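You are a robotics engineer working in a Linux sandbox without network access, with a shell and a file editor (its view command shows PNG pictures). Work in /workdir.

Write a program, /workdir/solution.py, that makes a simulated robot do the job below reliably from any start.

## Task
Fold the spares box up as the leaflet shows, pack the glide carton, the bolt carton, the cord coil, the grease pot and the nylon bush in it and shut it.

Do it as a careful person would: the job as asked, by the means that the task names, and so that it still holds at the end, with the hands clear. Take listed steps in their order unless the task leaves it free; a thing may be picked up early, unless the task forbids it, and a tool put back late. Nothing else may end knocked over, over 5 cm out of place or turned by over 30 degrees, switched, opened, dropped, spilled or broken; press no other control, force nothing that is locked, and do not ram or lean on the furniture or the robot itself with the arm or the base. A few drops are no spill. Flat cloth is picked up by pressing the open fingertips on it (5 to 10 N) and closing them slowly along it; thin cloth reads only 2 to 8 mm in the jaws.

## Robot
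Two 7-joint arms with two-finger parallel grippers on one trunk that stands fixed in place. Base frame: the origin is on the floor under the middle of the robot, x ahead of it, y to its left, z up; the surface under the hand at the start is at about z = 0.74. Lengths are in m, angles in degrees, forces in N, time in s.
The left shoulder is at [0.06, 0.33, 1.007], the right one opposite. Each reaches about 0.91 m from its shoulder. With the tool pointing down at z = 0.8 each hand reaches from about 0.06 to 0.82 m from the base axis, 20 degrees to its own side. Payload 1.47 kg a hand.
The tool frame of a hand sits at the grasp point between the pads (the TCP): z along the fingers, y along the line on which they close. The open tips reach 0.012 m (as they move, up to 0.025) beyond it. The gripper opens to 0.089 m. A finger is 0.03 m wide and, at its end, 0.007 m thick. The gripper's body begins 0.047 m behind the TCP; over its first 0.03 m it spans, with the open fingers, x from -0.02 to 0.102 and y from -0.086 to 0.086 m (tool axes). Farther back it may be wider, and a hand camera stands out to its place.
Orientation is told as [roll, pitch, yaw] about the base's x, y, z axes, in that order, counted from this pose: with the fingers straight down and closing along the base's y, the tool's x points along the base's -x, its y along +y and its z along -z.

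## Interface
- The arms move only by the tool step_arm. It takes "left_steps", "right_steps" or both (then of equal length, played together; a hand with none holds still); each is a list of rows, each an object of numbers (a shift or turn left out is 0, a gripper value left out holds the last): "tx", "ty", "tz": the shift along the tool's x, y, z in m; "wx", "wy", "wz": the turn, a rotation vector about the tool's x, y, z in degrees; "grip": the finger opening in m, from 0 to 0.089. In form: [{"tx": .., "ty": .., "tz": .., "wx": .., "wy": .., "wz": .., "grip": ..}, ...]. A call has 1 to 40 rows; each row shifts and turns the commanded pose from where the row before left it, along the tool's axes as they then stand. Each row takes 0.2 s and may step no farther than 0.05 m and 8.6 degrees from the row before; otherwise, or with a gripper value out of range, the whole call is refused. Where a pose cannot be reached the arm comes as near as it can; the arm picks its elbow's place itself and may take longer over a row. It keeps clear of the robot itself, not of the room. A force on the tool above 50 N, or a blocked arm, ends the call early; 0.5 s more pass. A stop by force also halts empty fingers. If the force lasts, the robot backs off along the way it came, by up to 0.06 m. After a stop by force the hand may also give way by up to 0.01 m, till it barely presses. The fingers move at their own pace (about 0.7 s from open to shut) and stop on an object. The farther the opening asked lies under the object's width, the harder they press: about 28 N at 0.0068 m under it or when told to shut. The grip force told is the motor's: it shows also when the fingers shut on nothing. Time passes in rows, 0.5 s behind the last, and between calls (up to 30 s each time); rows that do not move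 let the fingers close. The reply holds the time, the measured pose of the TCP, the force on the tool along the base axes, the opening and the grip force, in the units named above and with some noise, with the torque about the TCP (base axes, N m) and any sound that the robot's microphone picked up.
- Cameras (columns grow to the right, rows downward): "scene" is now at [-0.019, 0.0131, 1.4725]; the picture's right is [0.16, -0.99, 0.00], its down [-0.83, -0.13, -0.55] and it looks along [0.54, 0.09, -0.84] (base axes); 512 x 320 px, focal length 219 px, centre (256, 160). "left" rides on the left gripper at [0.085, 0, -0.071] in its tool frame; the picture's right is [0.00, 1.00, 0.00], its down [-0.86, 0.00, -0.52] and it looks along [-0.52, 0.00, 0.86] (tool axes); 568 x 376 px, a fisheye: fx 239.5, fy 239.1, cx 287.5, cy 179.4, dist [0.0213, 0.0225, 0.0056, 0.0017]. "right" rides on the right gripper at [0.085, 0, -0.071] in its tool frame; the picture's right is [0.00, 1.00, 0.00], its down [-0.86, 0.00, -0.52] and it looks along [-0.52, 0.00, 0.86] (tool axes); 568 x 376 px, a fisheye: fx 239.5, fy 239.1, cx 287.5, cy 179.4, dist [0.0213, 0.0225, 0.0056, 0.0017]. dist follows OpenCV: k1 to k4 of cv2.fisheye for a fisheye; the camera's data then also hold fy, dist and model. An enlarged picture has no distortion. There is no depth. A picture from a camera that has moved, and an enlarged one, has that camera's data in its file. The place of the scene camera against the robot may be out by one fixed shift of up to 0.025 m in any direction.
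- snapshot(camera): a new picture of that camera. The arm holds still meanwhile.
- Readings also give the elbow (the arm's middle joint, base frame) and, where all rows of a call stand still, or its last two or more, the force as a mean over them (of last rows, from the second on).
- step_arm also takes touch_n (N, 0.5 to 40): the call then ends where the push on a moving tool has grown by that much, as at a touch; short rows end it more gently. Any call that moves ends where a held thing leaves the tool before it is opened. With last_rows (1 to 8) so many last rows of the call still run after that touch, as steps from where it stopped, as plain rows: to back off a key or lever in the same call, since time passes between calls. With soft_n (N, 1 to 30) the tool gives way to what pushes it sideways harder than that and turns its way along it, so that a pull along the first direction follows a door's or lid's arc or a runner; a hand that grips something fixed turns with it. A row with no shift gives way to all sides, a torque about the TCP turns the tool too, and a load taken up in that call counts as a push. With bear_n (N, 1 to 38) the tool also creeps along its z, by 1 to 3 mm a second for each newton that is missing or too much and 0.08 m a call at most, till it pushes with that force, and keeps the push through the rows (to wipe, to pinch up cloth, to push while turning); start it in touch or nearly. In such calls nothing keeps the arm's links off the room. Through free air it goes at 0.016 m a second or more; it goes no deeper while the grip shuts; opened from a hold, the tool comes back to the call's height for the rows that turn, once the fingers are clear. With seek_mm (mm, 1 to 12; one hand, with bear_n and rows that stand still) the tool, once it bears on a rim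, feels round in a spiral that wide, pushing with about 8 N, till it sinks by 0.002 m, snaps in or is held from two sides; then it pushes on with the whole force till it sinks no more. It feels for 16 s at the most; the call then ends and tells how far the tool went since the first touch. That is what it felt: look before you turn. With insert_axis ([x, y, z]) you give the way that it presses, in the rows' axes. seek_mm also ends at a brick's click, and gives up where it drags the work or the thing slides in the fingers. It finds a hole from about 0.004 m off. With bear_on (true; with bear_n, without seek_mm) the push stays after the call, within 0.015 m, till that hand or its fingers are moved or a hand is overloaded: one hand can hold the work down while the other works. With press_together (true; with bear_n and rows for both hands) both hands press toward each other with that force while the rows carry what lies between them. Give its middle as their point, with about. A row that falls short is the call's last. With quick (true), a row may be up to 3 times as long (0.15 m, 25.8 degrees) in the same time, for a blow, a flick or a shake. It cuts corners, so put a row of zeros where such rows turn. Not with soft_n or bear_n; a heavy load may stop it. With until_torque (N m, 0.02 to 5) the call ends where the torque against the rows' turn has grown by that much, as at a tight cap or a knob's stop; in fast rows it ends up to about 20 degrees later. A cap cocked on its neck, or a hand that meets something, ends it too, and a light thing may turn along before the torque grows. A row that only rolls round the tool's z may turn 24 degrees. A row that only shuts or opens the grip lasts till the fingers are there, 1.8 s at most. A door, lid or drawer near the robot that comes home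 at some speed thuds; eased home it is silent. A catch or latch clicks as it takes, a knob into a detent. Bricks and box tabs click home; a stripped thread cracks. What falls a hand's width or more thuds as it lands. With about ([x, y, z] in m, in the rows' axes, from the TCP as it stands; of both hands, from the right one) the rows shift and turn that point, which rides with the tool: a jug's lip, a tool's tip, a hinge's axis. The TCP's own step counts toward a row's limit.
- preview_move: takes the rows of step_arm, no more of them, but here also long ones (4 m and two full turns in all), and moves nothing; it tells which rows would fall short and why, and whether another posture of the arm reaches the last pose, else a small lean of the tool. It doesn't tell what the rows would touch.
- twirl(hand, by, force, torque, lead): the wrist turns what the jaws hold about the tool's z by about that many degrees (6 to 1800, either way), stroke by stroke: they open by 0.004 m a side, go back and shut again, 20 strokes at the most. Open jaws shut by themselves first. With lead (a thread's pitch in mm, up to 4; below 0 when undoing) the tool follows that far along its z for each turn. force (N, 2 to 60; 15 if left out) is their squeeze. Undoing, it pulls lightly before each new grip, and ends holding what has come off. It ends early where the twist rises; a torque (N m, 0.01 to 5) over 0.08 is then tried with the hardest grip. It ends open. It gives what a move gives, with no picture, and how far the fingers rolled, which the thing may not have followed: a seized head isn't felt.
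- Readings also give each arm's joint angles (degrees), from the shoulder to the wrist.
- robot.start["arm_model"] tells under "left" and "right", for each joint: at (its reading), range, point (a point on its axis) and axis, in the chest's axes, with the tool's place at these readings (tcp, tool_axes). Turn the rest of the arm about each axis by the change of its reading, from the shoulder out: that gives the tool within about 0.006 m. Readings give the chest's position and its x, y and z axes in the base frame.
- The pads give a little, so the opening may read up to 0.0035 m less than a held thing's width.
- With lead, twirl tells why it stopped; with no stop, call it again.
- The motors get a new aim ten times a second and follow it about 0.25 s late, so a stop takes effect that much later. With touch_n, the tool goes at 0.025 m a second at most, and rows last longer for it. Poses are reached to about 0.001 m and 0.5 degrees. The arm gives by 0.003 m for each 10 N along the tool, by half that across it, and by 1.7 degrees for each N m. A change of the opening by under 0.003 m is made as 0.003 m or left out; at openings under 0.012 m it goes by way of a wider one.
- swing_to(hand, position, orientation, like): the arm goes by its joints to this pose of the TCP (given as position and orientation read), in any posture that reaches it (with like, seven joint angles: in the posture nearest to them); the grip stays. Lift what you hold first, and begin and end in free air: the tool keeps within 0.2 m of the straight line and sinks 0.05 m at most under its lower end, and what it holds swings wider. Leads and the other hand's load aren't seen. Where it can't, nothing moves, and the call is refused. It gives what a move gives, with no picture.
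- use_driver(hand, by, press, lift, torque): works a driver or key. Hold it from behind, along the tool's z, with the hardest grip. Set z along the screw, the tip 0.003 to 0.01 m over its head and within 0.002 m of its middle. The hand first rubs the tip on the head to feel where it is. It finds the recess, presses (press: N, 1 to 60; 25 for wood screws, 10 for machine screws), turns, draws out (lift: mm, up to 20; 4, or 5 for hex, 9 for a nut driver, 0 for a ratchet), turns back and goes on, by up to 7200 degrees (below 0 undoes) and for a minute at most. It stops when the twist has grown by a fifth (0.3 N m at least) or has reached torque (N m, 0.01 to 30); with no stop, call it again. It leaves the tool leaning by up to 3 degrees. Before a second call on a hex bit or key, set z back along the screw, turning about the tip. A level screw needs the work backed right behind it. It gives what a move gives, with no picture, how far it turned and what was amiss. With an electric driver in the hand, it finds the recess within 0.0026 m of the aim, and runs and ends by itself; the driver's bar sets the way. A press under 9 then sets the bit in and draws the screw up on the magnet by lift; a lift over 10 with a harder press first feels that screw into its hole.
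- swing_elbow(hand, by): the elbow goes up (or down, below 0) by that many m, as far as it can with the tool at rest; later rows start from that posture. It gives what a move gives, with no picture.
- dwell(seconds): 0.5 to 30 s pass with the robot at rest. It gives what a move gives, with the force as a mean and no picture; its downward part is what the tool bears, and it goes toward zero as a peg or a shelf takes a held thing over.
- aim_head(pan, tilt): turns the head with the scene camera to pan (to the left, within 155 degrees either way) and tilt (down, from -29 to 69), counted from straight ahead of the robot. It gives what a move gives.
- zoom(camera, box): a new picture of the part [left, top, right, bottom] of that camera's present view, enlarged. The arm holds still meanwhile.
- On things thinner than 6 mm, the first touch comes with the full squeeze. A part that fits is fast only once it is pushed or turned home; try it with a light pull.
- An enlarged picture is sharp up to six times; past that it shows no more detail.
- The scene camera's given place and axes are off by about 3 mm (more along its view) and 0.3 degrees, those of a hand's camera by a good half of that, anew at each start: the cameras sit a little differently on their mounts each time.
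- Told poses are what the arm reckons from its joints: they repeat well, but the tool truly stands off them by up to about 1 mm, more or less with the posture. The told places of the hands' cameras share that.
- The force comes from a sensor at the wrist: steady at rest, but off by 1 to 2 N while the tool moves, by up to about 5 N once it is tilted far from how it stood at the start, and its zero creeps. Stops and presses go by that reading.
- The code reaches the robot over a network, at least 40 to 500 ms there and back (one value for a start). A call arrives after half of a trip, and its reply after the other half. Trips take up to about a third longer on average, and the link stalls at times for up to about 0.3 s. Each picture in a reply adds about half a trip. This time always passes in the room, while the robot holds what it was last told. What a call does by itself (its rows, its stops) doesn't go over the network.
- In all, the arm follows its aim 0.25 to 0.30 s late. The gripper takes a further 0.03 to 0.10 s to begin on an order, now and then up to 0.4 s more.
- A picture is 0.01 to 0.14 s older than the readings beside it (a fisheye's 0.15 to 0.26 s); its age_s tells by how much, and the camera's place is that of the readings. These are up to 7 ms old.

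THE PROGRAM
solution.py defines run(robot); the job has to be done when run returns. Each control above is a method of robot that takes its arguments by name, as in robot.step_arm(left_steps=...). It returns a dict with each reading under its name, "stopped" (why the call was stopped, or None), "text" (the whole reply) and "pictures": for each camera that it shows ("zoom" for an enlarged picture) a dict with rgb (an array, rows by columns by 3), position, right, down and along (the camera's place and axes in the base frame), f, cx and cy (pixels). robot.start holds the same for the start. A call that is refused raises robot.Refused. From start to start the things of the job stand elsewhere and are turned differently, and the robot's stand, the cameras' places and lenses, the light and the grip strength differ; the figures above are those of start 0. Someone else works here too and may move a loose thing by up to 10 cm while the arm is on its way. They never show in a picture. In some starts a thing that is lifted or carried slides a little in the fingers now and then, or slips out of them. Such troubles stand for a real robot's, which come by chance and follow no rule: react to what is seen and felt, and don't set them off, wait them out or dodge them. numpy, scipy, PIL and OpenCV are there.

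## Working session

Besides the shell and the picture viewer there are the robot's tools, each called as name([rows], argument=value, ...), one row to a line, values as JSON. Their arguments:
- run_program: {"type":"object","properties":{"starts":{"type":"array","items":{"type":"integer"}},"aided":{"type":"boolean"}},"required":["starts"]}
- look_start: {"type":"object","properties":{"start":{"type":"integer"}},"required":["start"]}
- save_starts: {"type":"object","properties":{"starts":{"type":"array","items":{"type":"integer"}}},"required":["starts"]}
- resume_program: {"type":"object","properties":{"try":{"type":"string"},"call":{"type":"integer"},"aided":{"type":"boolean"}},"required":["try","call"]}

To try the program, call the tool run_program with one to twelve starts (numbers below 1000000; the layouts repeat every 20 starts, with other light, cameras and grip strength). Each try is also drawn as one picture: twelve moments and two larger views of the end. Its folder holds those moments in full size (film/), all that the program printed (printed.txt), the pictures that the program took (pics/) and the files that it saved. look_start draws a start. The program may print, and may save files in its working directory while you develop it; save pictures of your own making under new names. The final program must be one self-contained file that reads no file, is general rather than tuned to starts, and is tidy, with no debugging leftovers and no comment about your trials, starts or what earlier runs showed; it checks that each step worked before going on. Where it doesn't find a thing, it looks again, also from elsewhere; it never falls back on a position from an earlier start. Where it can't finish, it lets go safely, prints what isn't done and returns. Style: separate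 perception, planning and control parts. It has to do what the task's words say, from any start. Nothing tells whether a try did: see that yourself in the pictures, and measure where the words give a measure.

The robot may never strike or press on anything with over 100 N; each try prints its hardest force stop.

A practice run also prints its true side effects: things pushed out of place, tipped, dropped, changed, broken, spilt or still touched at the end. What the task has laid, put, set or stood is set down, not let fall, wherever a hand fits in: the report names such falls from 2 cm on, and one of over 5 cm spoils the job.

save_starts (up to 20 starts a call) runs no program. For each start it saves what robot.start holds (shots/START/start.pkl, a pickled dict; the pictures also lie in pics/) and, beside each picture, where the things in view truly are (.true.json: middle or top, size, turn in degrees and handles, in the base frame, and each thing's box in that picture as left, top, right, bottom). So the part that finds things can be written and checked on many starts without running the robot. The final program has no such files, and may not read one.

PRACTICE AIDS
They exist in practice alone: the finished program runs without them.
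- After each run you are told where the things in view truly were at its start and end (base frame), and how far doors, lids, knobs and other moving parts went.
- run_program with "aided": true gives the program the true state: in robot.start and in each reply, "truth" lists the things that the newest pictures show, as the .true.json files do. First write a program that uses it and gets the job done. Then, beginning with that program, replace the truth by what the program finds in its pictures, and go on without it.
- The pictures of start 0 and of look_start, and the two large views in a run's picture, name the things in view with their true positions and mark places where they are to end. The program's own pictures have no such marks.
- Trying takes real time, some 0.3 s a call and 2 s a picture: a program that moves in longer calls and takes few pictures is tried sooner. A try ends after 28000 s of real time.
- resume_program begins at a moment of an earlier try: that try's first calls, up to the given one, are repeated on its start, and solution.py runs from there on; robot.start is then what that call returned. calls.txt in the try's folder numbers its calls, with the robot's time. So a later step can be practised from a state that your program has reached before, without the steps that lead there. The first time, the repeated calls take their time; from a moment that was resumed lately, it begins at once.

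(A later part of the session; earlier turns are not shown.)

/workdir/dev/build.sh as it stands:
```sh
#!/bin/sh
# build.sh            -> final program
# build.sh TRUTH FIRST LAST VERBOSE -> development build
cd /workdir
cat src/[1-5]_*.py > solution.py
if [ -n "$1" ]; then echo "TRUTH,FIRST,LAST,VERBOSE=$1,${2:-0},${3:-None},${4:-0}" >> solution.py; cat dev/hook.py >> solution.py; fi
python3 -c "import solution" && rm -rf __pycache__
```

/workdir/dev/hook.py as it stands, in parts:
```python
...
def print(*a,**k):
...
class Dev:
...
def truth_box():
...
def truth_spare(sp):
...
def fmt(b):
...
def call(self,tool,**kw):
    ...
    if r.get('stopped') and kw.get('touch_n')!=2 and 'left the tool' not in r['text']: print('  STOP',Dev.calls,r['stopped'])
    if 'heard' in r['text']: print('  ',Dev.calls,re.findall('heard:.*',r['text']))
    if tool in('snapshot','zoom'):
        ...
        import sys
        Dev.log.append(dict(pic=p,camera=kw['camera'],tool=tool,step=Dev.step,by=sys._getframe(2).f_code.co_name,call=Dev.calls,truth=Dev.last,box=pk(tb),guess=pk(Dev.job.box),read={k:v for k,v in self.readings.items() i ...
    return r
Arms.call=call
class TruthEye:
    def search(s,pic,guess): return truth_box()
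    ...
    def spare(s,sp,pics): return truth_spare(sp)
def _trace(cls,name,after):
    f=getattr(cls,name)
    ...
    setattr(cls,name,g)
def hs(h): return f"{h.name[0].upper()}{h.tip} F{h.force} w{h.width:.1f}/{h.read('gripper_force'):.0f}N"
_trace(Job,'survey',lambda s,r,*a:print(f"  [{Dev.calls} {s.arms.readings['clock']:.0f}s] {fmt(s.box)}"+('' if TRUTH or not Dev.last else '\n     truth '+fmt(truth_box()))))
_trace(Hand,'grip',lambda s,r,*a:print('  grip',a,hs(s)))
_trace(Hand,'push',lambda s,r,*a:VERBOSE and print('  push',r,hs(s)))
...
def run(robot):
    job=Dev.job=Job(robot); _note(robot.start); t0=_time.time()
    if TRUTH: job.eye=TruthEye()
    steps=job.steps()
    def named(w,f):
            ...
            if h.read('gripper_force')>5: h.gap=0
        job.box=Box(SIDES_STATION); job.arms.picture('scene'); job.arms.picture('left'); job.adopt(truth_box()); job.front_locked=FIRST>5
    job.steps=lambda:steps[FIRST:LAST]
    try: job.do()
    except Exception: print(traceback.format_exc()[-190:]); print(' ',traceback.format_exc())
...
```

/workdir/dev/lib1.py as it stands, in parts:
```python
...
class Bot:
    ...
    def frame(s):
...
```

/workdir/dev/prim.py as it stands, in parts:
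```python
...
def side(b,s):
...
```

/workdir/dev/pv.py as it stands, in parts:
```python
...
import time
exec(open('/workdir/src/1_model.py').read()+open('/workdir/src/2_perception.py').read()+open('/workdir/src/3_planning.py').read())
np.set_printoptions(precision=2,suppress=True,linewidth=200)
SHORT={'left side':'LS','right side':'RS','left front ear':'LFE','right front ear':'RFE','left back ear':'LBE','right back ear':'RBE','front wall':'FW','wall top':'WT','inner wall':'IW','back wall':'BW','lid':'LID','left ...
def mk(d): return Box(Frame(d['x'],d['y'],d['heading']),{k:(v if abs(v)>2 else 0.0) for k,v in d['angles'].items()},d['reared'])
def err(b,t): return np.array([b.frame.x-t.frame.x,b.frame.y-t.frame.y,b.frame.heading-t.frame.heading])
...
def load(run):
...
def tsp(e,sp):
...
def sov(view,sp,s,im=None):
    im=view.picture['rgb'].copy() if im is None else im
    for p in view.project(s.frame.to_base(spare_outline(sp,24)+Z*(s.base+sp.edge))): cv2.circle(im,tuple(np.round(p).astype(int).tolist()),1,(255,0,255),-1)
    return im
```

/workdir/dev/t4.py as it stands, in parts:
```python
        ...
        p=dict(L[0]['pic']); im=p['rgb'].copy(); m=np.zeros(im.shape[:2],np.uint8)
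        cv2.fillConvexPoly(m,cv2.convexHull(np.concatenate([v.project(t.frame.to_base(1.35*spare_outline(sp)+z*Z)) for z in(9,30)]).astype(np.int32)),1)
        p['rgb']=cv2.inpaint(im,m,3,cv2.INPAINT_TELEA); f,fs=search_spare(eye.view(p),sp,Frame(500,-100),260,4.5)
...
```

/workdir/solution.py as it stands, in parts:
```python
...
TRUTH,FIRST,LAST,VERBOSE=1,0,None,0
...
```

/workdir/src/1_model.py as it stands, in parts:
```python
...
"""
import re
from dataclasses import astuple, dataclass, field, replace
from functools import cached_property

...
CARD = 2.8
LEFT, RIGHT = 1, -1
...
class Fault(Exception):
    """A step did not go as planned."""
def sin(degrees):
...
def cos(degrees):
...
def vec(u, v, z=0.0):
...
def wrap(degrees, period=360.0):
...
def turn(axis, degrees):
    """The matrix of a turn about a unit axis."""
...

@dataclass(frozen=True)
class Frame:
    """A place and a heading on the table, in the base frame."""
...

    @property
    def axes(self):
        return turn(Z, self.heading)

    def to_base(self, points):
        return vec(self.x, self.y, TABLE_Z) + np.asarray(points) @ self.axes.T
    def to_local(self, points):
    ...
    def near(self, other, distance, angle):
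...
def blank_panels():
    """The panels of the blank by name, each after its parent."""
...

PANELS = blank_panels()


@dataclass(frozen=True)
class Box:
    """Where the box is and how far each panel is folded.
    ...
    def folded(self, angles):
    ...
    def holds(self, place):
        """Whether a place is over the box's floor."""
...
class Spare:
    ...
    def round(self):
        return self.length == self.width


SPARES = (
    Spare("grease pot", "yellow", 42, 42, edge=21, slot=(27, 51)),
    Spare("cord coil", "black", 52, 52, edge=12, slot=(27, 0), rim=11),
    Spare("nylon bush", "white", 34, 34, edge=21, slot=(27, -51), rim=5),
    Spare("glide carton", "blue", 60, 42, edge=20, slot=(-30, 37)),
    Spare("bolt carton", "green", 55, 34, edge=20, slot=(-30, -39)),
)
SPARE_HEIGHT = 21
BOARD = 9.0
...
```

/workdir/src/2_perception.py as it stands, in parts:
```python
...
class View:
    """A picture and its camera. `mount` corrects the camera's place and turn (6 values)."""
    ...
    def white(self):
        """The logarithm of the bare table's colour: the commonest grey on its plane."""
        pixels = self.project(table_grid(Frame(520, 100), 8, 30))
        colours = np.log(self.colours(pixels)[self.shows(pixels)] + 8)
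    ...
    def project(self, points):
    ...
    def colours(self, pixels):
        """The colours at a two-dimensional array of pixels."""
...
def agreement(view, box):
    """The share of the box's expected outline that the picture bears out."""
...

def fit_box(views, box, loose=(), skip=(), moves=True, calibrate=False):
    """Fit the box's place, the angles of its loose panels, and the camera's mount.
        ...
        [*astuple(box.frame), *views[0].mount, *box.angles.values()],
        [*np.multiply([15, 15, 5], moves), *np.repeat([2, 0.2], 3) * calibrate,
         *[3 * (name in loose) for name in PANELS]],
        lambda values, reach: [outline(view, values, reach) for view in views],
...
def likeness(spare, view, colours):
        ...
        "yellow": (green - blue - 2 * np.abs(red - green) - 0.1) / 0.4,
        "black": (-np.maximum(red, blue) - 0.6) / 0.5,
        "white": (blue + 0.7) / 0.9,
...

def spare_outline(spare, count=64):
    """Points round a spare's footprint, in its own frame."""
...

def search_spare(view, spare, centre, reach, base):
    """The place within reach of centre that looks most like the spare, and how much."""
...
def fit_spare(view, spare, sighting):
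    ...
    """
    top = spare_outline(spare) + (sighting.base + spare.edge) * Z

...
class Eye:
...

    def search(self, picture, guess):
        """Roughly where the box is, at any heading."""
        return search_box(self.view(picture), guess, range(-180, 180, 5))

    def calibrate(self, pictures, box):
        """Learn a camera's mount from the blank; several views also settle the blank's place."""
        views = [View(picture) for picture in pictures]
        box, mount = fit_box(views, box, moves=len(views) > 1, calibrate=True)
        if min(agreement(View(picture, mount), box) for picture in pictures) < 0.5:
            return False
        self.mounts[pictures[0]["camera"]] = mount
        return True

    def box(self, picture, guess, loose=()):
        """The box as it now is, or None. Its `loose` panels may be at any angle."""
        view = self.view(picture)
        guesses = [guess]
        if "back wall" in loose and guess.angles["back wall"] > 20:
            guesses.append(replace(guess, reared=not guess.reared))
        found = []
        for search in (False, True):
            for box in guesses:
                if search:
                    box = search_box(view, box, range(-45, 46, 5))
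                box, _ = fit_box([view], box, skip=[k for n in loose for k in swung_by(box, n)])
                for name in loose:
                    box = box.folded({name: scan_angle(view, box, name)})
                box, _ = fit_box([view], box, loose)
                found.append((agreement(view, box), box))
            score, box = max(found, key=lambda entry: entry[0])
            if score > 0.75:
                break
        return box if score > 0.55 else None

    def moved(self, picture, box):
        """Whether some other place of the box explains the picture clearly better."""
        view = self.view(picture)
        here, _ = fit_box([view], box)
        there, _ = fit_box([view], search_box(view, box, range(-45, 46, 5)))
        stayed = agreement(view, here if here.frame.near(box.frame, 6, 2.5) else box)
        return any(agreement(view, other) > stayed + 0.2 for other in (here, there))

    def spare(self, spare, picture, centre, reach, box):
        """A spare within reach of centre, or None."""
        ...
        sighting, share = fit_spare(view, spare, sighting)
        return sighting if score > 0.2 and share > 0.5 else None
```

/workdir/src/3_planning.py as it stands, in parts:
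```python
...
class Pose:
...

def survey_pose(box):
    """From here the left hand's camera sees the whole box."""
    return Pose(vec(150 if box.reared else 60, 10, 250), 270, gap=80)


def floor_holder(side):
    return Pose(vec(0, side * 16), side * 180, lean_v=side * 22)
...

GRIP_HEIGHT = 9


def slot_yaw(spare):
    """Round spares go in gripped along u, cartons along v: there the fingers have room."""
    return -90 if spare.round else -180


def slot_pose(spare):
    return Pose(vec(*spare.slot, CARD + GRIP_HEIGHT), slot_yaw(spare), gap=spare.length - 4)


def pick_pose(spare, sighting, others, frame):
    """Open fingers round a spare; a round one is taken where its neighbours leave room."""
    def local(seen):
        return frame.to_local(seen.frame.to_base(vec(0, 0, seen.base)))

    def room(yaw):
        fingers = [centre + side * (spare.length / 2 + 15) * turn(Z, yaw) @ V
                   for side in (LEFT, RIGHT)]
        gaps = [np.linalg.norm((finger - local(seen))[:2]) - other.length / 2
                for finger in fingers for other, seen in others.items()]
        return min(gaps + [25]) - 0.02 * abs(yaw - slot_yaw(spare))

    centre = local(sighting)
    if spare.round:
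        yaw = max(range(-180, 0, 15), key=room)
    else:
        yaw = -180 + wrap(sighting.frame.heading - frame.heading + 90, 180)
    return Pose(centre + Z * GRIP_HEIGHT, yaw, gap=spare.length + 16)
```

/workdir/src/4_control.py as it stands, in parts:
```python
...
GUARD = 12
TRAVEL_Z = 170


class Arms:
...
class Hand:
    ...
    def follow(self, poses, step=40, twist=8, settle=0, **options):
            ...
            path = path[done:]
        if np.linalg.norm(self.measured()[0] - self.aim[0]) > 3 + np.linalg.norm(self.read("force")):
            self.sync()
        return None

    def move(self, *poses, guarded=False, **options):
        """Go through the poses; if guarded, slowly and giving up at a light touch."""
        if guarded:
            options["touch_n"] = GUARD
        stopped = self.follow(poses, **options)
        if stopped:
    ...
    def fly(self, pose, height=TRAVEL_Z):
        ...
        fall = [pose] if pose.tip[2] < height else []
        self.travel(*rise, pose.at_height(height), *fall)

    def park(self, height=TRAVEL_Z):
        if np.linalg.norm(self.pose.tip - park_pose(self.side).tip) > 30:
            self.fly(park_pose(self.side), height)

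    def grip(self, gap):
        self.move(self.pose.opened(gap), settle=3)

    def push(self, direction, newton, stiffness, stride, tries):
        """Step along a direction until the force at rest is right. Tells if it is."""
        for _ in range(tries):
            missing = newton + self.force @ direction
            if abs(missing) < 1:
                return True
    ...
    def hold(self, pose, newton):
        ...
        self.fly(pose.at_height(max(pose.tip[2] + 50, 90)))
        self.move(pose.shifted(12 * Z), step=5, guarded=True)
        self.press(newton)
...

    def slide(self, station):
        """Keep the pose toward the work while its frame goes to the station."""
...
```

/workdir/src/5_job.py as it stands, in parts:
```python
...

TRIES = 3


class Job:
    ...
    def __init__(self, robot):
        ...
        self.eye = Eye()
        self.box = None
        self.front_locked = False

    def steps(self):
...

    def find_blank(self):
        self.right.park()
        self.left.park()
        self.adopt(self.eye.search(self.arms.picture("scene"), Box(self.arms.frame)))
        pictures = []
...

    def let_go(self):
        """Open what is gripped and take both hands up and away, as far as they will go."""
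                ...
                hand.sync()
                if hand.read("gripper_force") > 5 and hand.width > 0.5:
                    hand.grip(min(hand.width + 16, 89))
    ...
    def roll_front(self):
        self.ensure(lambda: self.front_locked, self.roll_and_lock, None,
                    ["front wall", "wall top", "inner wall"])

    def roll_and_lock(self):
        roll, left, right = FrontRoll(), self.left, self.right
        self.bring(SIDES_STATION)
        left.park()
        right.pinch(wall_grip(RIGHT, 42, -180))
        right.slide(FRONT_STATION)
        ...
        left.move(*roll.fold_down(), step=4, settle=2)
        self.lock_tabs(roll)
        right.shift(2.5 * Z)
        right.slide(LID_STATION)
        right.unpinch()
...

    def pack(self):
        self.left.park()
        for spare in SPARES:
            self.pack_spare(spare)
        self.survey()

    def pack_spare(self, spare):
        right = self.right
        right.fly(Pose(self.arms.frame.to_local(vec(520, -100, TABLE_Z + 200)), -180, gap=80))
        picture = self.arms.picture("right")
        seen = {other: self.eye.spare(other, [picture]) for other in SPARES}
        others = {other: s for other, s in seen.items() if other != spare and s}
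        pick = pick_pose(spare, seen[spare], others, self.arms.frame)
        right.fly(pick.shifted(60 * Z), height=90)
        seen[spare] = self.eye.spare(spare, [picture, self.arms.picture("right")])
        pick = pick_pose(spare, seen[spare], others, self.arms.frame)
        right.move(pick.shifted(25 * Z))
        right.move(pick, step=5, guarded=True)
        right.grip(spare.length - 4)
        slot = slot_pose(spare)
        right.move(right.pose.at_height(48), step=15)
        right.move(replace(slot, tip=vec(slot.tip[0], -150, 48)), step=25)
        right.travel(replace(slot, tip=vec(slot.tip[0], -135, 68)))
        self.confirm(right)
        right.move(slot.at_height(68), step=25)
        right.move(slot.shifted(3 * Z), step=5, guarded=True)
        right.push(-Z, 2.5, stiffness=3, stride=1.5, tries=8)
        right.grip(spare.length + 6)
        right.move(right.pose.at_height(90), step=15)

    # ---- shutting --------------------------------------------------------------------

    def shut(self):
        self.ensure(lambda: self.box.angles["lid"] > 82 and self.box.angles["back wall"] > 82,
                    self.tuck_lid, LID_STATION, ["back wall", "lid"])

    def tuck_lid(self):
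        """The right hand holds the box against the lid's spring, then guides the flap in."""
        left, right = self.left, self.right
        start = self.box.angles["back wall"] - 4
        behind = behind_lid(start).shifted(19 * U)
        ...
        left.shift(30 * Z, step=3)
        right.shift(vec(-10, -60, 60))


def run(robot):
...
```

```bash
cd /workdir && cat > dev/t3.py <<'E'
exec(open('/workdir/dev/pv.py').read())
for s in (0,4,7,9,12,18):
    L=load(f'044_start{s}'); eye=Eye(); eye.calibrate([e['pic'] for e in L[1:4]],mk(L[4]['box'])); o=''
    for e in L[5:]:
        if e['by']=='confirm' and e['box']:
            t=mk(e['box']); v=eye.view(e['pic']); here,_=fit_box([v],t); there,_=fit_box([v],search_box(v,t,range(-45,46,5)))
            o+=f" | {agreement(v,t):.2f} {agreement(v,here):.2f}@{np.hypot(*err(here,t)[:2]):.0f},{err(here,t)[2]:.0f} {agreement(v,there):.2f}@{np.hypot(*err(there,t)[:2]):.0f}"
    print(s,o)
for s in (0,1,5,8):
    L=load(f'045_start{s}'); H=[e for e in L[2:] if e['tool']=='snapshot']
    for e in (L[0],H[1]):
        v=View(e['pic']); t=tsp(e,SPARES[1]); o=''
        for k in (0.2,0.45,0.8,1.15,1.4):
            c=np.log(v.colours(v.project(t.frame.to_base(k*spare_outline(SPARES[1])+22*Z))[None])+8)-v.white; o+=str(np.median(c[0],0)[[0,2]])
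        print(s,o)
E
python3 dev/t3.py
```

```text
0  | 0.64 0.69@2,-0 0.69@2 | 0.56 0.58@1,-0 0.58@1 | 0.48 0.60@7,-2 0.60@7 | 0.81 0.83@0,-0 0.83@0 | 0.80 0.80@0,-0 0.80@0
4  | 0.80 0.77@2,0 0.77@2 | 0.58 0.66@4,0 0.65@5 | 0.58 0.69@3,-0 0.66@3 | 0.64 0.66@1,-0 0.66@1 | 0.80 0.79@1,-0 0.79@1 | 0.29 0.70@2,0 0.59@5 | 0.75 0.80@1,-0 0.80@1
7  | 0.81 0.81@1,-0 0.81@1 | 0.59 0.59@2,-0 0.59@2 | 0.72 0.71@1,-0 0.71@1 | 0.75 0.77@1,-0 0.77@1 | 0.84 0.77@2,-0 0.77@2 | 0.14 0.64@3,0 0.62@3 | 0.77 0.77@2,-0 0.77@2
9  | 0.70 0.70@1,-0 0.70@1 | 0.33 0.49@4,0 0.49@4 | 0.11 0.70@5,0 0.69@5 | 0.60 0.64@1,-0 0.66@1 | 0.67 0.76@3,-1 0.76@3 | 0.18 0.30@4,2 0.26@4 | 0.73 0.79@2,-0 0.79@2
12  | 0.70 0.68@0,-1 0.68@0 | 0.39 0.47@2,0 0.47@2 | 0.54 0.61@2,-0 0.61@2 | 0.57 0.60@0,-0 0.60@0 | 0.84 0.77@2,-1 0.77@2 | 0.12 0.14@3,3 0.36@7 | 0.52 0.56@2,-0 0.56@2
18  | 0.78 0.81@1,-0 0.81@1 | 0.70 0.68@1,0 0.68@1 | 0.71 0.71@1,0 0.71@1 | 0.64 0.67@1,0 0.67@1 | 0.82 0.76@1,-0 0.76@1 | 0.24 0.73@2,1 0.71@2 | 0.74 0.75@1,-1 0.75@1
0 [-0.61 -1.13][-0.72 -1.25][-1.25 -1.45][-0.22 -0.79][-0.09 -0.7 ]
0 [-0.91 -1.53][-0.98 -1.57][-1.28 -1.49][-0.32 -1.01][-0.24 -0.93]
1 [-0.33 -0.85][-0.39 -0.91][-0.99 -1.16][-0.07 -0.67][ 0.04 -0.6 ]
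1 [-0.78 -1.45][-0.9  -1.57][-1.3  -1.49][-0.32 -0.99][-0.2  -0.87]
5 [-0.63 -1.17][-0.67 -1.22][-1.14 -1.37][-0.21 -0.81][-0.06 -0.7 ]
5 [-0.87 -1.5 ][-0.95 -1.61][-1.29 -1.51][-0.27 -0.93][-0.17 -0.83]
8 [-0.31 -0.79][-0.37 -0.87][-1.05 -1.26][-0.11 -0.66][ 0.05 -0.54]
8 [-0.84 -1.45][-0.96 -1.55][-1.27 -1.46][-0.4  -1.04][-0.24 -0.93]
```

```bash
cd /workdir && python3 - <<'E'
exec(open('/workdir/dev/pv.py').read())
np.set_printoptions(precision=0)
for s in (0,4,9,18):
    L=load(f'044_start{s}'); print(s)
    for e in [L[0]]+[e for e in L[4:] if e['by']=='survey'][::2]:
        r=e['read']; print('  ',np.array(r['left_joint angles']),np.array(r['left_position'])*1000,round(r['left_orientation'][2]),'|',np.array(r['right_joint angles']),np.array(r['right_position'])*1000,round(r['right_orientation'][2]))
import pickle
m=pickle.load(open('shots/0/start.pkl','rb'))['arm_model']
print([j['range'] for j in m['left']['joints']] if 'joints' in m['left'] else m['left'].keys())
print([j['range'] for j in m['right']['joints']] if 'joints' in m['left'] else '')
E
```

```text
0
   [  4. -12. -17. 128.  -4.  64. -11.] [460. 430. 975.] -180 | [ 136.   -6. -101.  114.   -7.   65.   38.] [460. -70. 974.] -180
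   [ 17.   0.   0. 110.   0.  70. 134.] [ 516.  189. 1006.] -64 | [ 160.  -35. -116.   88.  -32.   77.   20.] [577. -70. 974.] -153
   [ 16.   1.   0. 110.  -0.  70. 107.] [ 520.  190. 1005.] -90 | [131. -23. -89. 113. -24.  69.  51.] [461. -71. 974.] 180
   [ 11.   1.   6. 110.  -0.  70. 108.] [ 520.  190. 1006.] -90 | [146. -76. -68. 108. -69. 106.  79.] [461. -68. 974.] -180
   [  4.  -1.  12. 111.   0.  69. 108.] [ 516.  202. 1005.] -88 | [146. -71. -71. 106. -66. 102.  75.] [468. -61. 973.] -178
4
   [  2. -11. -15. 128.  -3.  64. -11.] [459. 430. 973.] -180 | [ 65.   2. -32. 114.   1.  64.  32.] [460. -70. 973.] 180
   [ 20.   5.  -4. 105.   0.  70.  88.] [ 542.  191. 1006.] -108 | [ 68.  -4. -27. 120.  -2.  63.  59.] [405. -38. 973.] 163
   [ 15.   1.   2. 110.  -0.  69. 107.] [ 520.  190. 1005.] -90 | [ 58.   2. -25. 114.   0.  65.  33.] [460. -70. 973.] -180
   [  7.   0.  10. 110.  -0.  69. 107.] [ 519.  190. 1006.] -90 | [ 51.   1. -18. 115.  -0.  64.  33.] [459. -70. 974.] 180
   [-57. -19.  67. 117.  19.  72.  93.] [ 480.  195. 1006.] -90 | [ 49.  -4. -13. 120.  -1.  64.  37.] [420. -64. 974.] 180
   [-103.  -26.  105.   98.   26.   76.   87.] [ 568.  198. 1005.] -90 | [ 46.  -4.  -9. 120.  -1.  64.  37.] [420. -64. 975.] -180
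9
   [ 11. -12. -24. 127.  -6.  64. -10.] [460. 430. 975.] 180 | [ 46.   1. -13. 114.   1.  64.  32.] [460. -70. 974.] 180
   [ 16.  -3.  -6. 114.  -0.  69. 132.] [ 514.  255. 1005.] -57 | [ 40.  35. -13.  67.   8.  78.  -5.] [604.   4. 975.] -147
   [ 27.   1. -10. 109.   0.  70. 107.] [ 521.  190. 1005.] -90 | [ 48.   1. -15. 115.   0.  64.  33.] [459. -69. 973.] 180
   [ 20.   0.  -3. 110.  -0.  69. 107.] [ 517.  191. 1007.] -90 | [ 39.   1.  -6. 115.   0.  64.  34.] [457. -69. 974.] 180
   [-15.  -8.  31. 118.   5.  69. 104.] [ 480.  195. 1006.] -90 | [ 42.  -4.  -5. 120.  -0.  64.  37.] [421. -64. 974.] -180
   [-16.  12.  34.  98.  -7.  72. 109.] [ 571.  195. 1006.] -90 | [ 40.  -5.  -3. 121.  -1.  64.  37.] [418. -64. 975.] 180
18
   [  2. -11. -15. 127.  -3.  64. -12.] [460. 430. 974.] -180 | [ 77.   2. -44. 114.   1.  64.  32.] [460. -70. 974.] -180
   [ 29.  17. -21.  90.   6.  74. 124.] [ 608.  219. 1007.] -64 | [ 40.  51. -35.  45.  27.  89. -10.] [668. -40. 974.] -154
   [ 16.   1.   1. 109.   0.  70. 107.] [ 521.  191. 1006.] -90 | [ 81.   2. -48. 114.   2.  65.  32.] [460. -70. 975.] 180
   [ 11.   0.   6. 110.   0.  70. 107.] [ 517.  191. 1006.] -90 | [ 69.   1. -36. 115.   0.  64.  33.] [457. -69. 973.] 180
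   [-41. -12.  54. 118.  11.  70.  99.] [ 480.  195. 1006.] -90 | [ 69.  -5. -32. 120.  -3.  64.  38.] [422. -65. 974.] -180
   [-39.  19.  62.  98. -17.  74. 117.] [ 571.  194. 1005.] -90 | [ 70.  -6. -33. 121.  -4.  64.  40.] [418. -64. 975.] 180
dict_keys(['at', 'range', 'point', 'axis', 'slides', 'tcp', 'tool_axes'])
```

```bash
cd /workdir && python3 - <<'E'
p='src/2_perception.py'; s=open(p).read()
s=s.replace('''"black": (-np.maximum(red, blue) - 0.6) / 0.5,''','''"black": (-np.maximum(red, blue) - 0.6) / 0.5 - 2 * np.maximum(red - blue - 0.3, 0),''')
a=s.index('    def search(self'); b=s.index('    def spare(self')
s=s[:a]+'''    def search(self, picture, guess):
        """Roughly where the box is, at any heading."""
        return search_box(self.view(picture), guess, range(-180, 180, 5))

    def calibrate(self, pictures, box):
        """Learn a camera's mount from several views of the blank. Tells if they agree."""
        box, mount = fit_box([View(picture) for picture in pictures], box, calibrate=True)
        if min(agreement(View(picture, mount), box) for picture in pictures) < 0.5:
            return False
        self.mounts[pictures[0]["camera"]] = mount
        return True

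    def box(self, picture, guesses, loose):
        """The box as it now is, or None. Its `loose` panels may be at any angle."""
        view = self.view(picture)
        found = []
        for search in (False, True):
            for box in guesses:
                if search:
                    box = search_box(view, box, range(-45, 46, 5))
                box, _ = fit_box([view], box, skip=[k for n in loose for k in swung_by(box, n)])
                for name in loose:
                    box = box.folded({name: scan_angle(view, box, name)})
                box, _ = fit_box([view], box, loose)
                found.append((agreement(view, box), box))
            score, box = max(found, key=lambda entry: entry[0])
            if score > 0.72:
                break
        return box if score > 0.5 else None

    def moved(self, picture, box):
        """Whether some other place of the box explains the picture clearly better."""
        view = self.view(picture)
        starts = (box, search_box(view, box, range(-45, 46, 5)))
        best = {True: agreement(view, box), False: 0.0}
        for fitted, _ in (fit_box([view], start) for start in starts):
            stayed = fitted.frame.near(box.frame, 10, 4)
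            best[stayed] = max(best[stayed], agreement(view, fitted))
        return best[False] > best[True] + 0.2

'''+s[b:]
s=s.replace("def fit_box(views, box, loose=(), skip=(), moves=True, calibrate=False):","def fit_box(views, box, loose=(), skip=(), calibrate=False):")
s=s.replace("[*np.multiply([15, 15, 5], moves), *np.repeat([2, 0.2], 3) * calibrate,\n         *[3 * (name in loose) for name in PANELS]],","[15, 15, 5, *np.repeat([2, 0.2], 3) * calibrate, *[3 * (name in loose) for name in PANELS]],")
s=s.replace("table_grid(Frame(520, 100), 8, 30)","table_grid(WORKPLACE, 8, 30)")
s=s.replace("return sighting if score > 0.2 and share > 0.5 else None","return sighting if score > 0.25 and share > 0.45 else None")
open(p,'w').write(s)

p='src/1_model.py'; s=open(p).read()
s=s.replace('''@dataclass(frozen=True)
class Panel:''','''WORKPLACE = Frame(500, 100)


@dataclass(frozen=True)
class Panel:''')
s=s.replace("slot=(27,","slot=(25,")
open(p,'w').write(s)

p='src/3_planning.py'; s=open(p).read()
s=s.replace('''def survey_pose(box):
    """From here the left hand's camera sees the whole box."""
    return Pose(vec(150 if box.reared else 60, 10, 250), 270, gap=80)
''','''def survey_pose(box):
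    """From here the left hand's camera sees the whole box; a shut one from the side."""
    if box.angles["lid"] > 45:
        return Pose(vec(0, 120, 200), 270, gap=80)
    return Pose(vec(150 if box.reared else 60, 10, 250), 270, gap=80)
''')
a=s.index('GRIP_HEIGHT = 9')
s=s[:a]+'''GRIP_HEIGHT = 9
# Heights of the fingertips: a held spare passes just over the others, or over a wall.
OVER_SPARES = BOARD + SPARE_HEIGHT + GRIP_HEIGHT + 8
OVER_WALL = 68
# Between them, the right hand's looks at these places cover all that it reaches.
LOOKOUTS = (Frame(480, -100), Frame(420, 120), Frame(640, -150), Frame(460, -320))


def lookout_pose(place, frame):
    """The camera looks down on that place from beyond it."""
    return Pose(frame.to_local(place.to_base(vec(40, 0, 200))), -180, gap=80)


def slot_yaw(spare):
    """Round spares go in gripped along u, cartons along v: there the fingers have room."""
    return -90 if spare.round else -180


def slot_pose(spare):
    return Pose(vec(*spare.slot, CARD + GRIP_HEIGHT), slot_yaw(spare))


def at_slot(spare, sighting, box):
    offset = box.frame.to_local(sighting.frame.to_base(np.zeros(3)))[:2] - spare.slot
    return np.linalg.norm(offset) < 9


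def pick_pose(spare, seen, frame):
    """Open fingers round a spare; a round one is taken where its neighbours leave room."""
    def local(sighting, points):
        return frame.to_local(sighting.frame.to_base(points + sighting.base * Z))

    def room(yaw):
        fingers = centre + np.array(
            [(x, side * (spare.length / 2 + 14), 0)
             for x in (-12, 0, 12) for side in (LEFT, RIGHT)]) @ turn(Z, yaw).T
        gaps = [np.linalg.norm((fingers[:, None] - outline)[..., :2], axis=2).min()
                for outline in neighbours]
        return min(gaps + [20]) - 0.02 * abs(yaw - slot_yaw(spare))

    centre = local(seen[spare], np.zeros(3))
    neighbours = [local(sighting, other.outline) for other, sighting in seen.items()
                  if other != spare]
    if spare.round:
        yaw = max(range(-180, 0, 15), key=room)
    else:
        yaw = -180 + wrap(seen[spare].frame.heading - frame.heading + 90, 180)
    return Pose(centre + Z * GRIP_HEIGHT, yaw, gap=spare.length + 14)


def carry_path(start, end):
    """A low way for a held spare, rising only where it is near the box's right wall."""
    def gate(pose, z):
        return replace(end, tip=vec(pose.tip[0], -130, z))

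    path = [start.at_height(OVER_SPARES if start.tip[1] < -130 else OVER_WALL)]
    if start.tip[1] < -130 < end.tip[1]:
        path += [gate(end, OVER_SPARES), gate(end, OVER_WALL)]
    return [pose.opened(start.gap) for pose in path + [end.at_height(path[-1].tip[2])]]


'''
open(p,'w').write(s)

# outline as a property of the spare
p='src/2_perception.py'; s=open(p).read()
a=s.index('def spare_outline'); b=s.index('def search_spare')
s=s[:a]+s[b:]
s=s.replace('spare_outline(spare)','spare.outline')
open(p,'w').write(s)
p='src/1_model.py'; s=open(p).read()
s=s.replace('''        return self.length == self.width
''','''        return self.length == self.width

    @property
    def outline(self):
        """Points round its footprint, in its own frame."""
        angles = (np.arange(64) + 0.5) * 360 / 64
        rays = np.column_stack([cos(angles), sin(angles), 0 * angles])
        if not self.round:
            rays /= np.abs(rays).max(axis=1, keepdims=True)
        return rays * vec(self.length / 2, self.width / 2)
''')
open(p,'w').write(s)

p='src/4_control.py'; s=open(p).read()
s=s.replace('''        if np.linalg.norm(self.measured()[0] - self.aim[0]) > 3 + np.linalg.norm(self.read("force")):
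            self.sync()
        return None
''','''        lag = np.linalg.norm(self.measured()[0] - self.aim[0]) - np.linalg.norm(self.read("force"))
        if lag > 3:
            self.sync()
        return "out of reach" if lag > 10 else None
''')
s=s.replace('''    def move(self, *poses, guarded=False, **options):
        """Go through the poses; if guarded, slowly and giving up at a light touch."""
        if guarded:
            options["touch_n"] = GUARD
        stopped''','''    def move(self, *poses, **options):
        stopped''')
s=s.replace("guarded=True","touch_n=GUARD")
s=s.replace('''        self.travel(*rise, pose.at_height(height), *fall)
''','''        self.travel(*rise, pose.at_height(height), *fall)
        if pose.tip[2] >= REST_Z:
            self.unwind()

    def unwind(self):
        """Shoulder and upper arm creep round against each other; turn them back."""
        joints = self.read("joint angles")
        if abs(joints[2]) > 40:
            with suppress(Fault):
                self.arms.call("swing_to", hand=self.name, position=self.read("position"),
                               orientation=self.read("orientation"),
                               like=[joints[0] + joints[2], 0, 0, 110, 0, 70, joints[6]])
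            self.sync()
''')
s=s.replace("TRAVEL_Z = 170\n","TRAVEL_Z = 170\nREST_Z = 199\n")
s=s.replace('''    def slide(self''','''    @property
    def gripping(self):
        return self.read("gripper_force") > 4 and self.width > max(self.gap, 0) + 0.5

    def slide(self''')
open(p,'w').write(s)
p='src/1_model.py'; s=open(p).read()
s=s.replace("import re\n","import re\nfrom contextlib import suppress\n")
open(p,'w').write(s)

p='src/5_job.py'; s=open(p).read()
s=s.replace("guarded=True","touch_n=GUARD")
s=s.replace('''        self.box = None
        self.front_locked = False
''','''        self.box = Box(WORKPLACE)
        self.front_locked = False
        self.just_doubted = False
''')
a=s.index('    def find_blank'); b=s.index('    def let_go')
s=s[:a]+'''    def expect(self, angles):
        self.box = self.box.folded(angles)

    def search(self, view):
        """Look for the box with the head turned to (pan, tilt), the hands out of the way."""
        self.left.park()
        self.right.park()
        self.arms.call("aim_head", pan=view[0], tilt=view[1])
        self.adopt(self.eye.search(self.arms.picture("scene"), self.box))

    def find_blank(self):
        """Find the blank, and learn from it how the left hand's camera is mounted."""
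        for view in HEAD_VIEWS:
            self.search(view)
            pictures = []
            with suppress(Fault):
                for yaw in (90, 180, 270):
                    self.left.fly(Pose(vec(40, 0, 250), yaw, gap=80))
                    pictures.append(self.left.picture())
                if self.eye.calibrate(pictures, self.box):
                    return self.survey()
        raise Fault("the blank is not to be seen")

    def survey(self, loose=(), before=None):
        """Look at the whole box. It may be as expected, or still as it was before."""
        self.right.park()
        for view in (None, *HEAD_VIEWS):
            if view:
                self.search(view)
            guesses = [self.box]
            if before and (before.angles, before.reared) != (self.box.angles, self.box.reared):
                guesses.append(replace(before, frame=self.box.frame))
            self.left.fly(survey_pose(self.box))
            box = self.eye.box(self.left.picture(), guesses, loose)
            if box:
                return self.adopt(box)
        raise Fault("the box is not to be seen")

    def confirm(self, hand):
        """A last look from where the hand is. After an alarm the fresh survey is trusted."""
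        self.just_doubted = not self.just_doubted and self.eye.moved(hand.picture(), self.box)
        if self.just_doubted:
            raise Fault("the box seems to have been moved")

    def ensure(self, done, attempt, station, loose=()):
        """Bring the box to the station and try until the step is seen to be done."""
        for _ in range(TRIES):
            if done():
                return
            before = self.box
            try:
                self.bring(station)
                attempt()
            except Fault as fault:
                print(f"Trying again: {fault}.")
                self.let_go()
            self.survey(loose, before)
        if not done():
            raise Fault(f"still not done after {TRIES} tries")

'''+s[b:]
s=s.replace("TRIES = 3\n","TRIES = 4\nHEAD_VIEWS = ((12, 57), (35, 50), (-15, 45))\n")
s=s.replace('''                if hand.read("gripper_force") > 5 and hand.width > 0.5:''','''                if hand.gripping:''')
s=s.replace('''        self.ensure(lambda: self.front_locked, self.roll_and_lock, None,
                    ["front wall", "wall top", "inner wall"])''','''        self.ensure(lambda: self.front_locked and self.box.angles["front wall"] > 75,
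                    self.roll_and_lock, SIDES_STATION, ["front wall"])''')
s=s.replace('''        self.bring(SIDES_STATION)
        left.park()
''','''        left.park()
''')
s=s.replace('''        self.lock_tabs(roll)
''','''        self.lock_tabs(roll)
        self.expect(dict.fromkeys(LOCKED_PANELS, 90.0))
''')
a=s.index('    def pack(self)'); b=s.index('    # ---- shutting')
s=s[:a]+'''    def pack(self):
        self.bring(LID_STATION)
        self.left.park()
        packed = []
        for _ in range(len(SPARES) + 2 * TRIES):
            waiting = [spare for spare in SPARES if spare not in packed]
            if not waiting:
                return
            try:
                self.pack_spare(waiting[0])
            except Fault as fault:
                print(f"Trying again: {fault}.")
                self.let_go()
                self.survey()
                self.bring(LID_STATION)
                self.left.park()
            packed = self.look_inside()
        if len(packed) < len(SPARES):
            raise Fault("not in the box: " + ", ".join(s.name for s in SPARES if s not in packed))

    def spares_in(self, picture, centre, reach):
        seen = {spare: self.eye.spare(spare, picture, centre, reach, self.box) for spare in SPARES}
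        return {spare: sighting for spare, sighting in seen.items() if sighting}

    def look_inside(self):
        """The spares that lie in the box."""
        self.right.fly(Pose(vec(-45, 0, 130), -180, gap=80), height=130)
        seen = self.spares_in(self.right.picture(), self.box.frame, 80)
        return [spare for spare in seen if self.box.holds(seen[spare].frame)]

    def find(self, spare):
        """Where the spare is, and those around it."""
        for place in LOOKOUTS:
            self.right.fly(lookout_pose(place, self.box.frame))
            seen = self.spares_in(self.right.picture(), place, 220)
            if spare in seen:
                return seen
        raise Fault(f"the {spare.name} is not to be seen")

    def take(self, spare):
        """Come down on the spare, looking again on the way, and grip it."""
        right, seen = self.right, self.find(spare)
        pick = pick_pose(spare, seen, self.box.frame)
        for height in (60, SPARE_HEIGHT - GRIP_HEIGHT + 8):
            right.travel(pick.shifted(height * Z))
            last = seen[spare].frame
            seen[spare] = self.eye.spare(spare, right.picture(), last, 20, self.box)
            if not seen[spare] or not seen[spare].frame.near(last, 6, 180):
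                raise Fault(f"the {spare.name} is not where it was")
            pick = pick_pose(spare, seen, self.box.frame)
        right.move(pick.shifted(height * Z))
        right.move(pick, step=3, touch_n=3)
        right.grip(spare.length - 7)
        if not right.gripping or abs(right.width - spare.length) > 4:
            raise Fault(f"the fingers have missed the {spare.name}")
        return pick

    def set_down(self, spare, pose):
        """Carry the spare to that pose, and let go once it is felt to stand."""
        right = self.right
        pose = pose.opened(right.gap)
        right.travel(*carry_path(right.pose, pose))
        if not right.gripping:
            raise Fault(f"the {spare.name} has slipped out")
        self.confirm(right)
        right.move(pose.shifted(30 * Z), step=10, touch_n=4)
        right.follow([pose.shifted(6 * Z)], step=3, touch_n=3) or right.follow(
            [pose.shifted(-4 * Z)], step=1.5, touch_n=2)
        if right.tip[2] > pose.tip[2] + 10:
            raise Fault(f"something is in the way of the {spare.name}")
        right.grip(spare.length + 6)
        right.move(right.pose.at_height(OVER_WALL), step=10)

    def pack_spare(self, spare):
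        pick = self.take(spare)
        try:
            self.set_down(spare, slot_pose(spare))
        except Fault:
            if self.right.gripping:
                self.set_down(spare, pick)
            raise

'''+s[b:]
s=s.replace('''        right.shift(vec(-10, -60, 60))
''','''        right.shift(vec(-10, -60, 60))
        self.expect(dict.fromkeys(PANELS.keys() - {"floor"}, 90.0))
''')
open(p,'w').write(s)
p='src/1_model.py'; s=open(p).read()
s=s.replace('''PANELS = blank_panels()
''','''PANELS = blank_panels()
# These stand square once the tabs of the inner wall are home.
LOCKED_PANELS = ["front wall", "wall top", "inner wall", "left side", "right side",
                 "left front ear", "right front ear"]
''')
open(p,'w').write(s)

p='dev/hook.py'; s=open(p).read()
a=s.index('class TruthEye'); b=s.index('def _trace')
s=s[:a]+s[b:]
s=s.replace("""+('' if TRUTH or not Dev.last else '\\n     truth '+fmt(truth_box()))))""","""+f" ag{Dev.ag:.2f}"+('' if not Dev.last else '\\n     truth '+fmt(safe_truth()))))""")
s=s.replace("def _trace(","""def safe_truth():
    try: return truth_box()
    except Exception: return None
def _trace(""")
s=s.replace("    if TRUTH: job.eye=TruthEye()\n","")
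s=s.replace("def hs(h)","""_trace(Eye,'box',lambda s,r,pic,*a:setattr(Dev,'ag',agreement(s.view(pic),r) if r else 0))
def _sp(s,r,sp,pic,c,reach,*a):
    t=truth_spare(sp)
    if reach<100 and (r or reach<50): print('  see',sp.name,reach,r and Dev.job.box.frame.to_local(r.frame.to_base(r.base*Z)),'err',r and t and np.array([r.frame.x-t.frame.x,r.frame.y-t.frame.y,r.base-t.base]))
_trace(Eye,'spare',_sp)
_trace(Hand,'unwind',lambda s,r,*a:None)
def hs(h)""")
s=s.replace("by=sys._getframe(2).f_code.co_name","by=[n for n in (sys._getframe(k).f_code.co_name for k in (2,3)) if n!='picture'][0]")
s=s.replace("    if 'heard' in r['text']","    if tool=='swing_to': print('  swing',kw['hand'],kw['like'],r[kw['hand']+'_joint angles'])\n    if 'heard' in r['text']")
s=s.replace("job.box=Box(SIDES_STATION); job.arms.picture('scene'); job.arms.picture('left'); job.adopt(truth_box()); job.front_locked=FIRST>5","""job.front_locked=FIRST>5
        if TRUTH: job.box=Box(Frame(*TRUTH[:3]),{k:float(TRUTH[3].get(SHORT.get(k),0)) for k in PANELS},TRUTH[4]); job.adopt(job.box); job.survey()
        else: job.arms.picture('scene'); job.arms.picture('left'); job.adopt(truth_box())""")
open(p,'w').write(s)
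E
sed -i 's/spare_outline(sp,24)/sp.outline[::3]/; s/spare_outline(sp)/sp.outline/g' dev/pv.py dev/t4.py
sed -i 's/eye.box(L\[4\]\[.pic.\],b)/eye.box(L[4]["pic"],[b],())/; s/eye.box(e\[.pic.\],g,loose)/eye.box(e["pic"],[g],loose)/' dev/t2.py
python3 dev/t4.py | grep -v '^[0-9]' | head -8; python3 dev/t2.py | grep moved; grep -n "truth\|R " runs/044_start4/log.txt | tail -3; tail -5 runs/044_start4/log.txt | cut -c1-200
```

```text
     0.94/1.00(-0.5,+1.0,+0,b+0) 0.73/0.82(-0.8,-1.2,+0,b+0) 0.55/1.00(-0.4,-0.2,+0,b+0) 0.69/1.00(+1.0,+0.1,-0,b+0) 0.69/1.00(+0.9,-0.3,+0,b+0)
   false  0.04/0.50 0.19/0.34 0.13/0.53 0.03/0.00 0.00/0.00
     0.94/1.00(-3.2,+1.5,+0,b+0) 0.73/0.85(-2.8,+0.7,+0,b+0) 0.58/1.00(-1.9,+0.2,+0,b+0) 0.68/0.81(+2.5,+0.3,-0,b+0) 0.53/0.76(+1.6,-0.0,+0,b+0)
   false  0.05/0.35 0.22/0.26 0.09/0.00 0.05/0.00 0.01/0.03
     0.96/1.00(-1.8,+0.8,+0,b+0) 0.74/0.90(-1.9,-1.4,+0,b+0) 0.57/1.00(-1.3,+0.7,+0,b+0) 0.71/1.00(+0.5,+0.4,-0,b+0) 0.48/0.72(+1.1,+0.3,+0,b+0)
   false  0.05/0.42 0.23/0.11 0.08/0.09 0.10/0.79 0.00/0.00
     0.93/1.00(+1.4,+2.0,+0,b+0) 0.72/0.87(+0.8,+0.9,+0,b+0) 0.59/1.00(+1.0,+1.5,+0,b+0) 0.77/1.00(+2.5,+0.3,-1,b+0) 0.70/1.00(+2.1,-0.3,-0,b+0)
   false  0.03/0.65 0.20/0.51 0.09/0.14 0.06/0.00 0.00/0.00
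   moved  0/1111 0/1110 0/1111 0/0111 0/0111 1.0s
   moved  0/1111 0/0110 0/0111 0/1111 0/1111 0/1101 0/0111 0.6s
   moved  0/1111 0/1110 0/1111 0/1111 0/1111 0/1110 0/0111 0.6s
   moved  0/1111 0/1110 0/1111 0/1111 0/0111 0/0011 0/0111 0.7s
   moved  0/1111 0/0110 0/1111 0/0111 0/1111 0/0110 0/0111 0.6s
   moved  0/1111 0/0110 0/1111 0/1111 0/1111 0/1100 0/0111 0.6s
217:    def box(s,pic,guess,loose=()): return truth_box()
219:  File "solution.py", line 1131, in truth_box
    if len(L)<3: k=np.exp(1j*np.radians(b['yaw']+90)); a,w=np.array(L).T
                                                       ^^^
ValueError: not enough values to unpack (expected 2, got 0)

robot time 513.0 calls 195 pics 20 real 770
```

```bash
cd /workdir
sh dev/build.sh 0 0 None 2; python3 -m pyflakes solution.py 2>/dev/null | head
```

```text
(no output)
```

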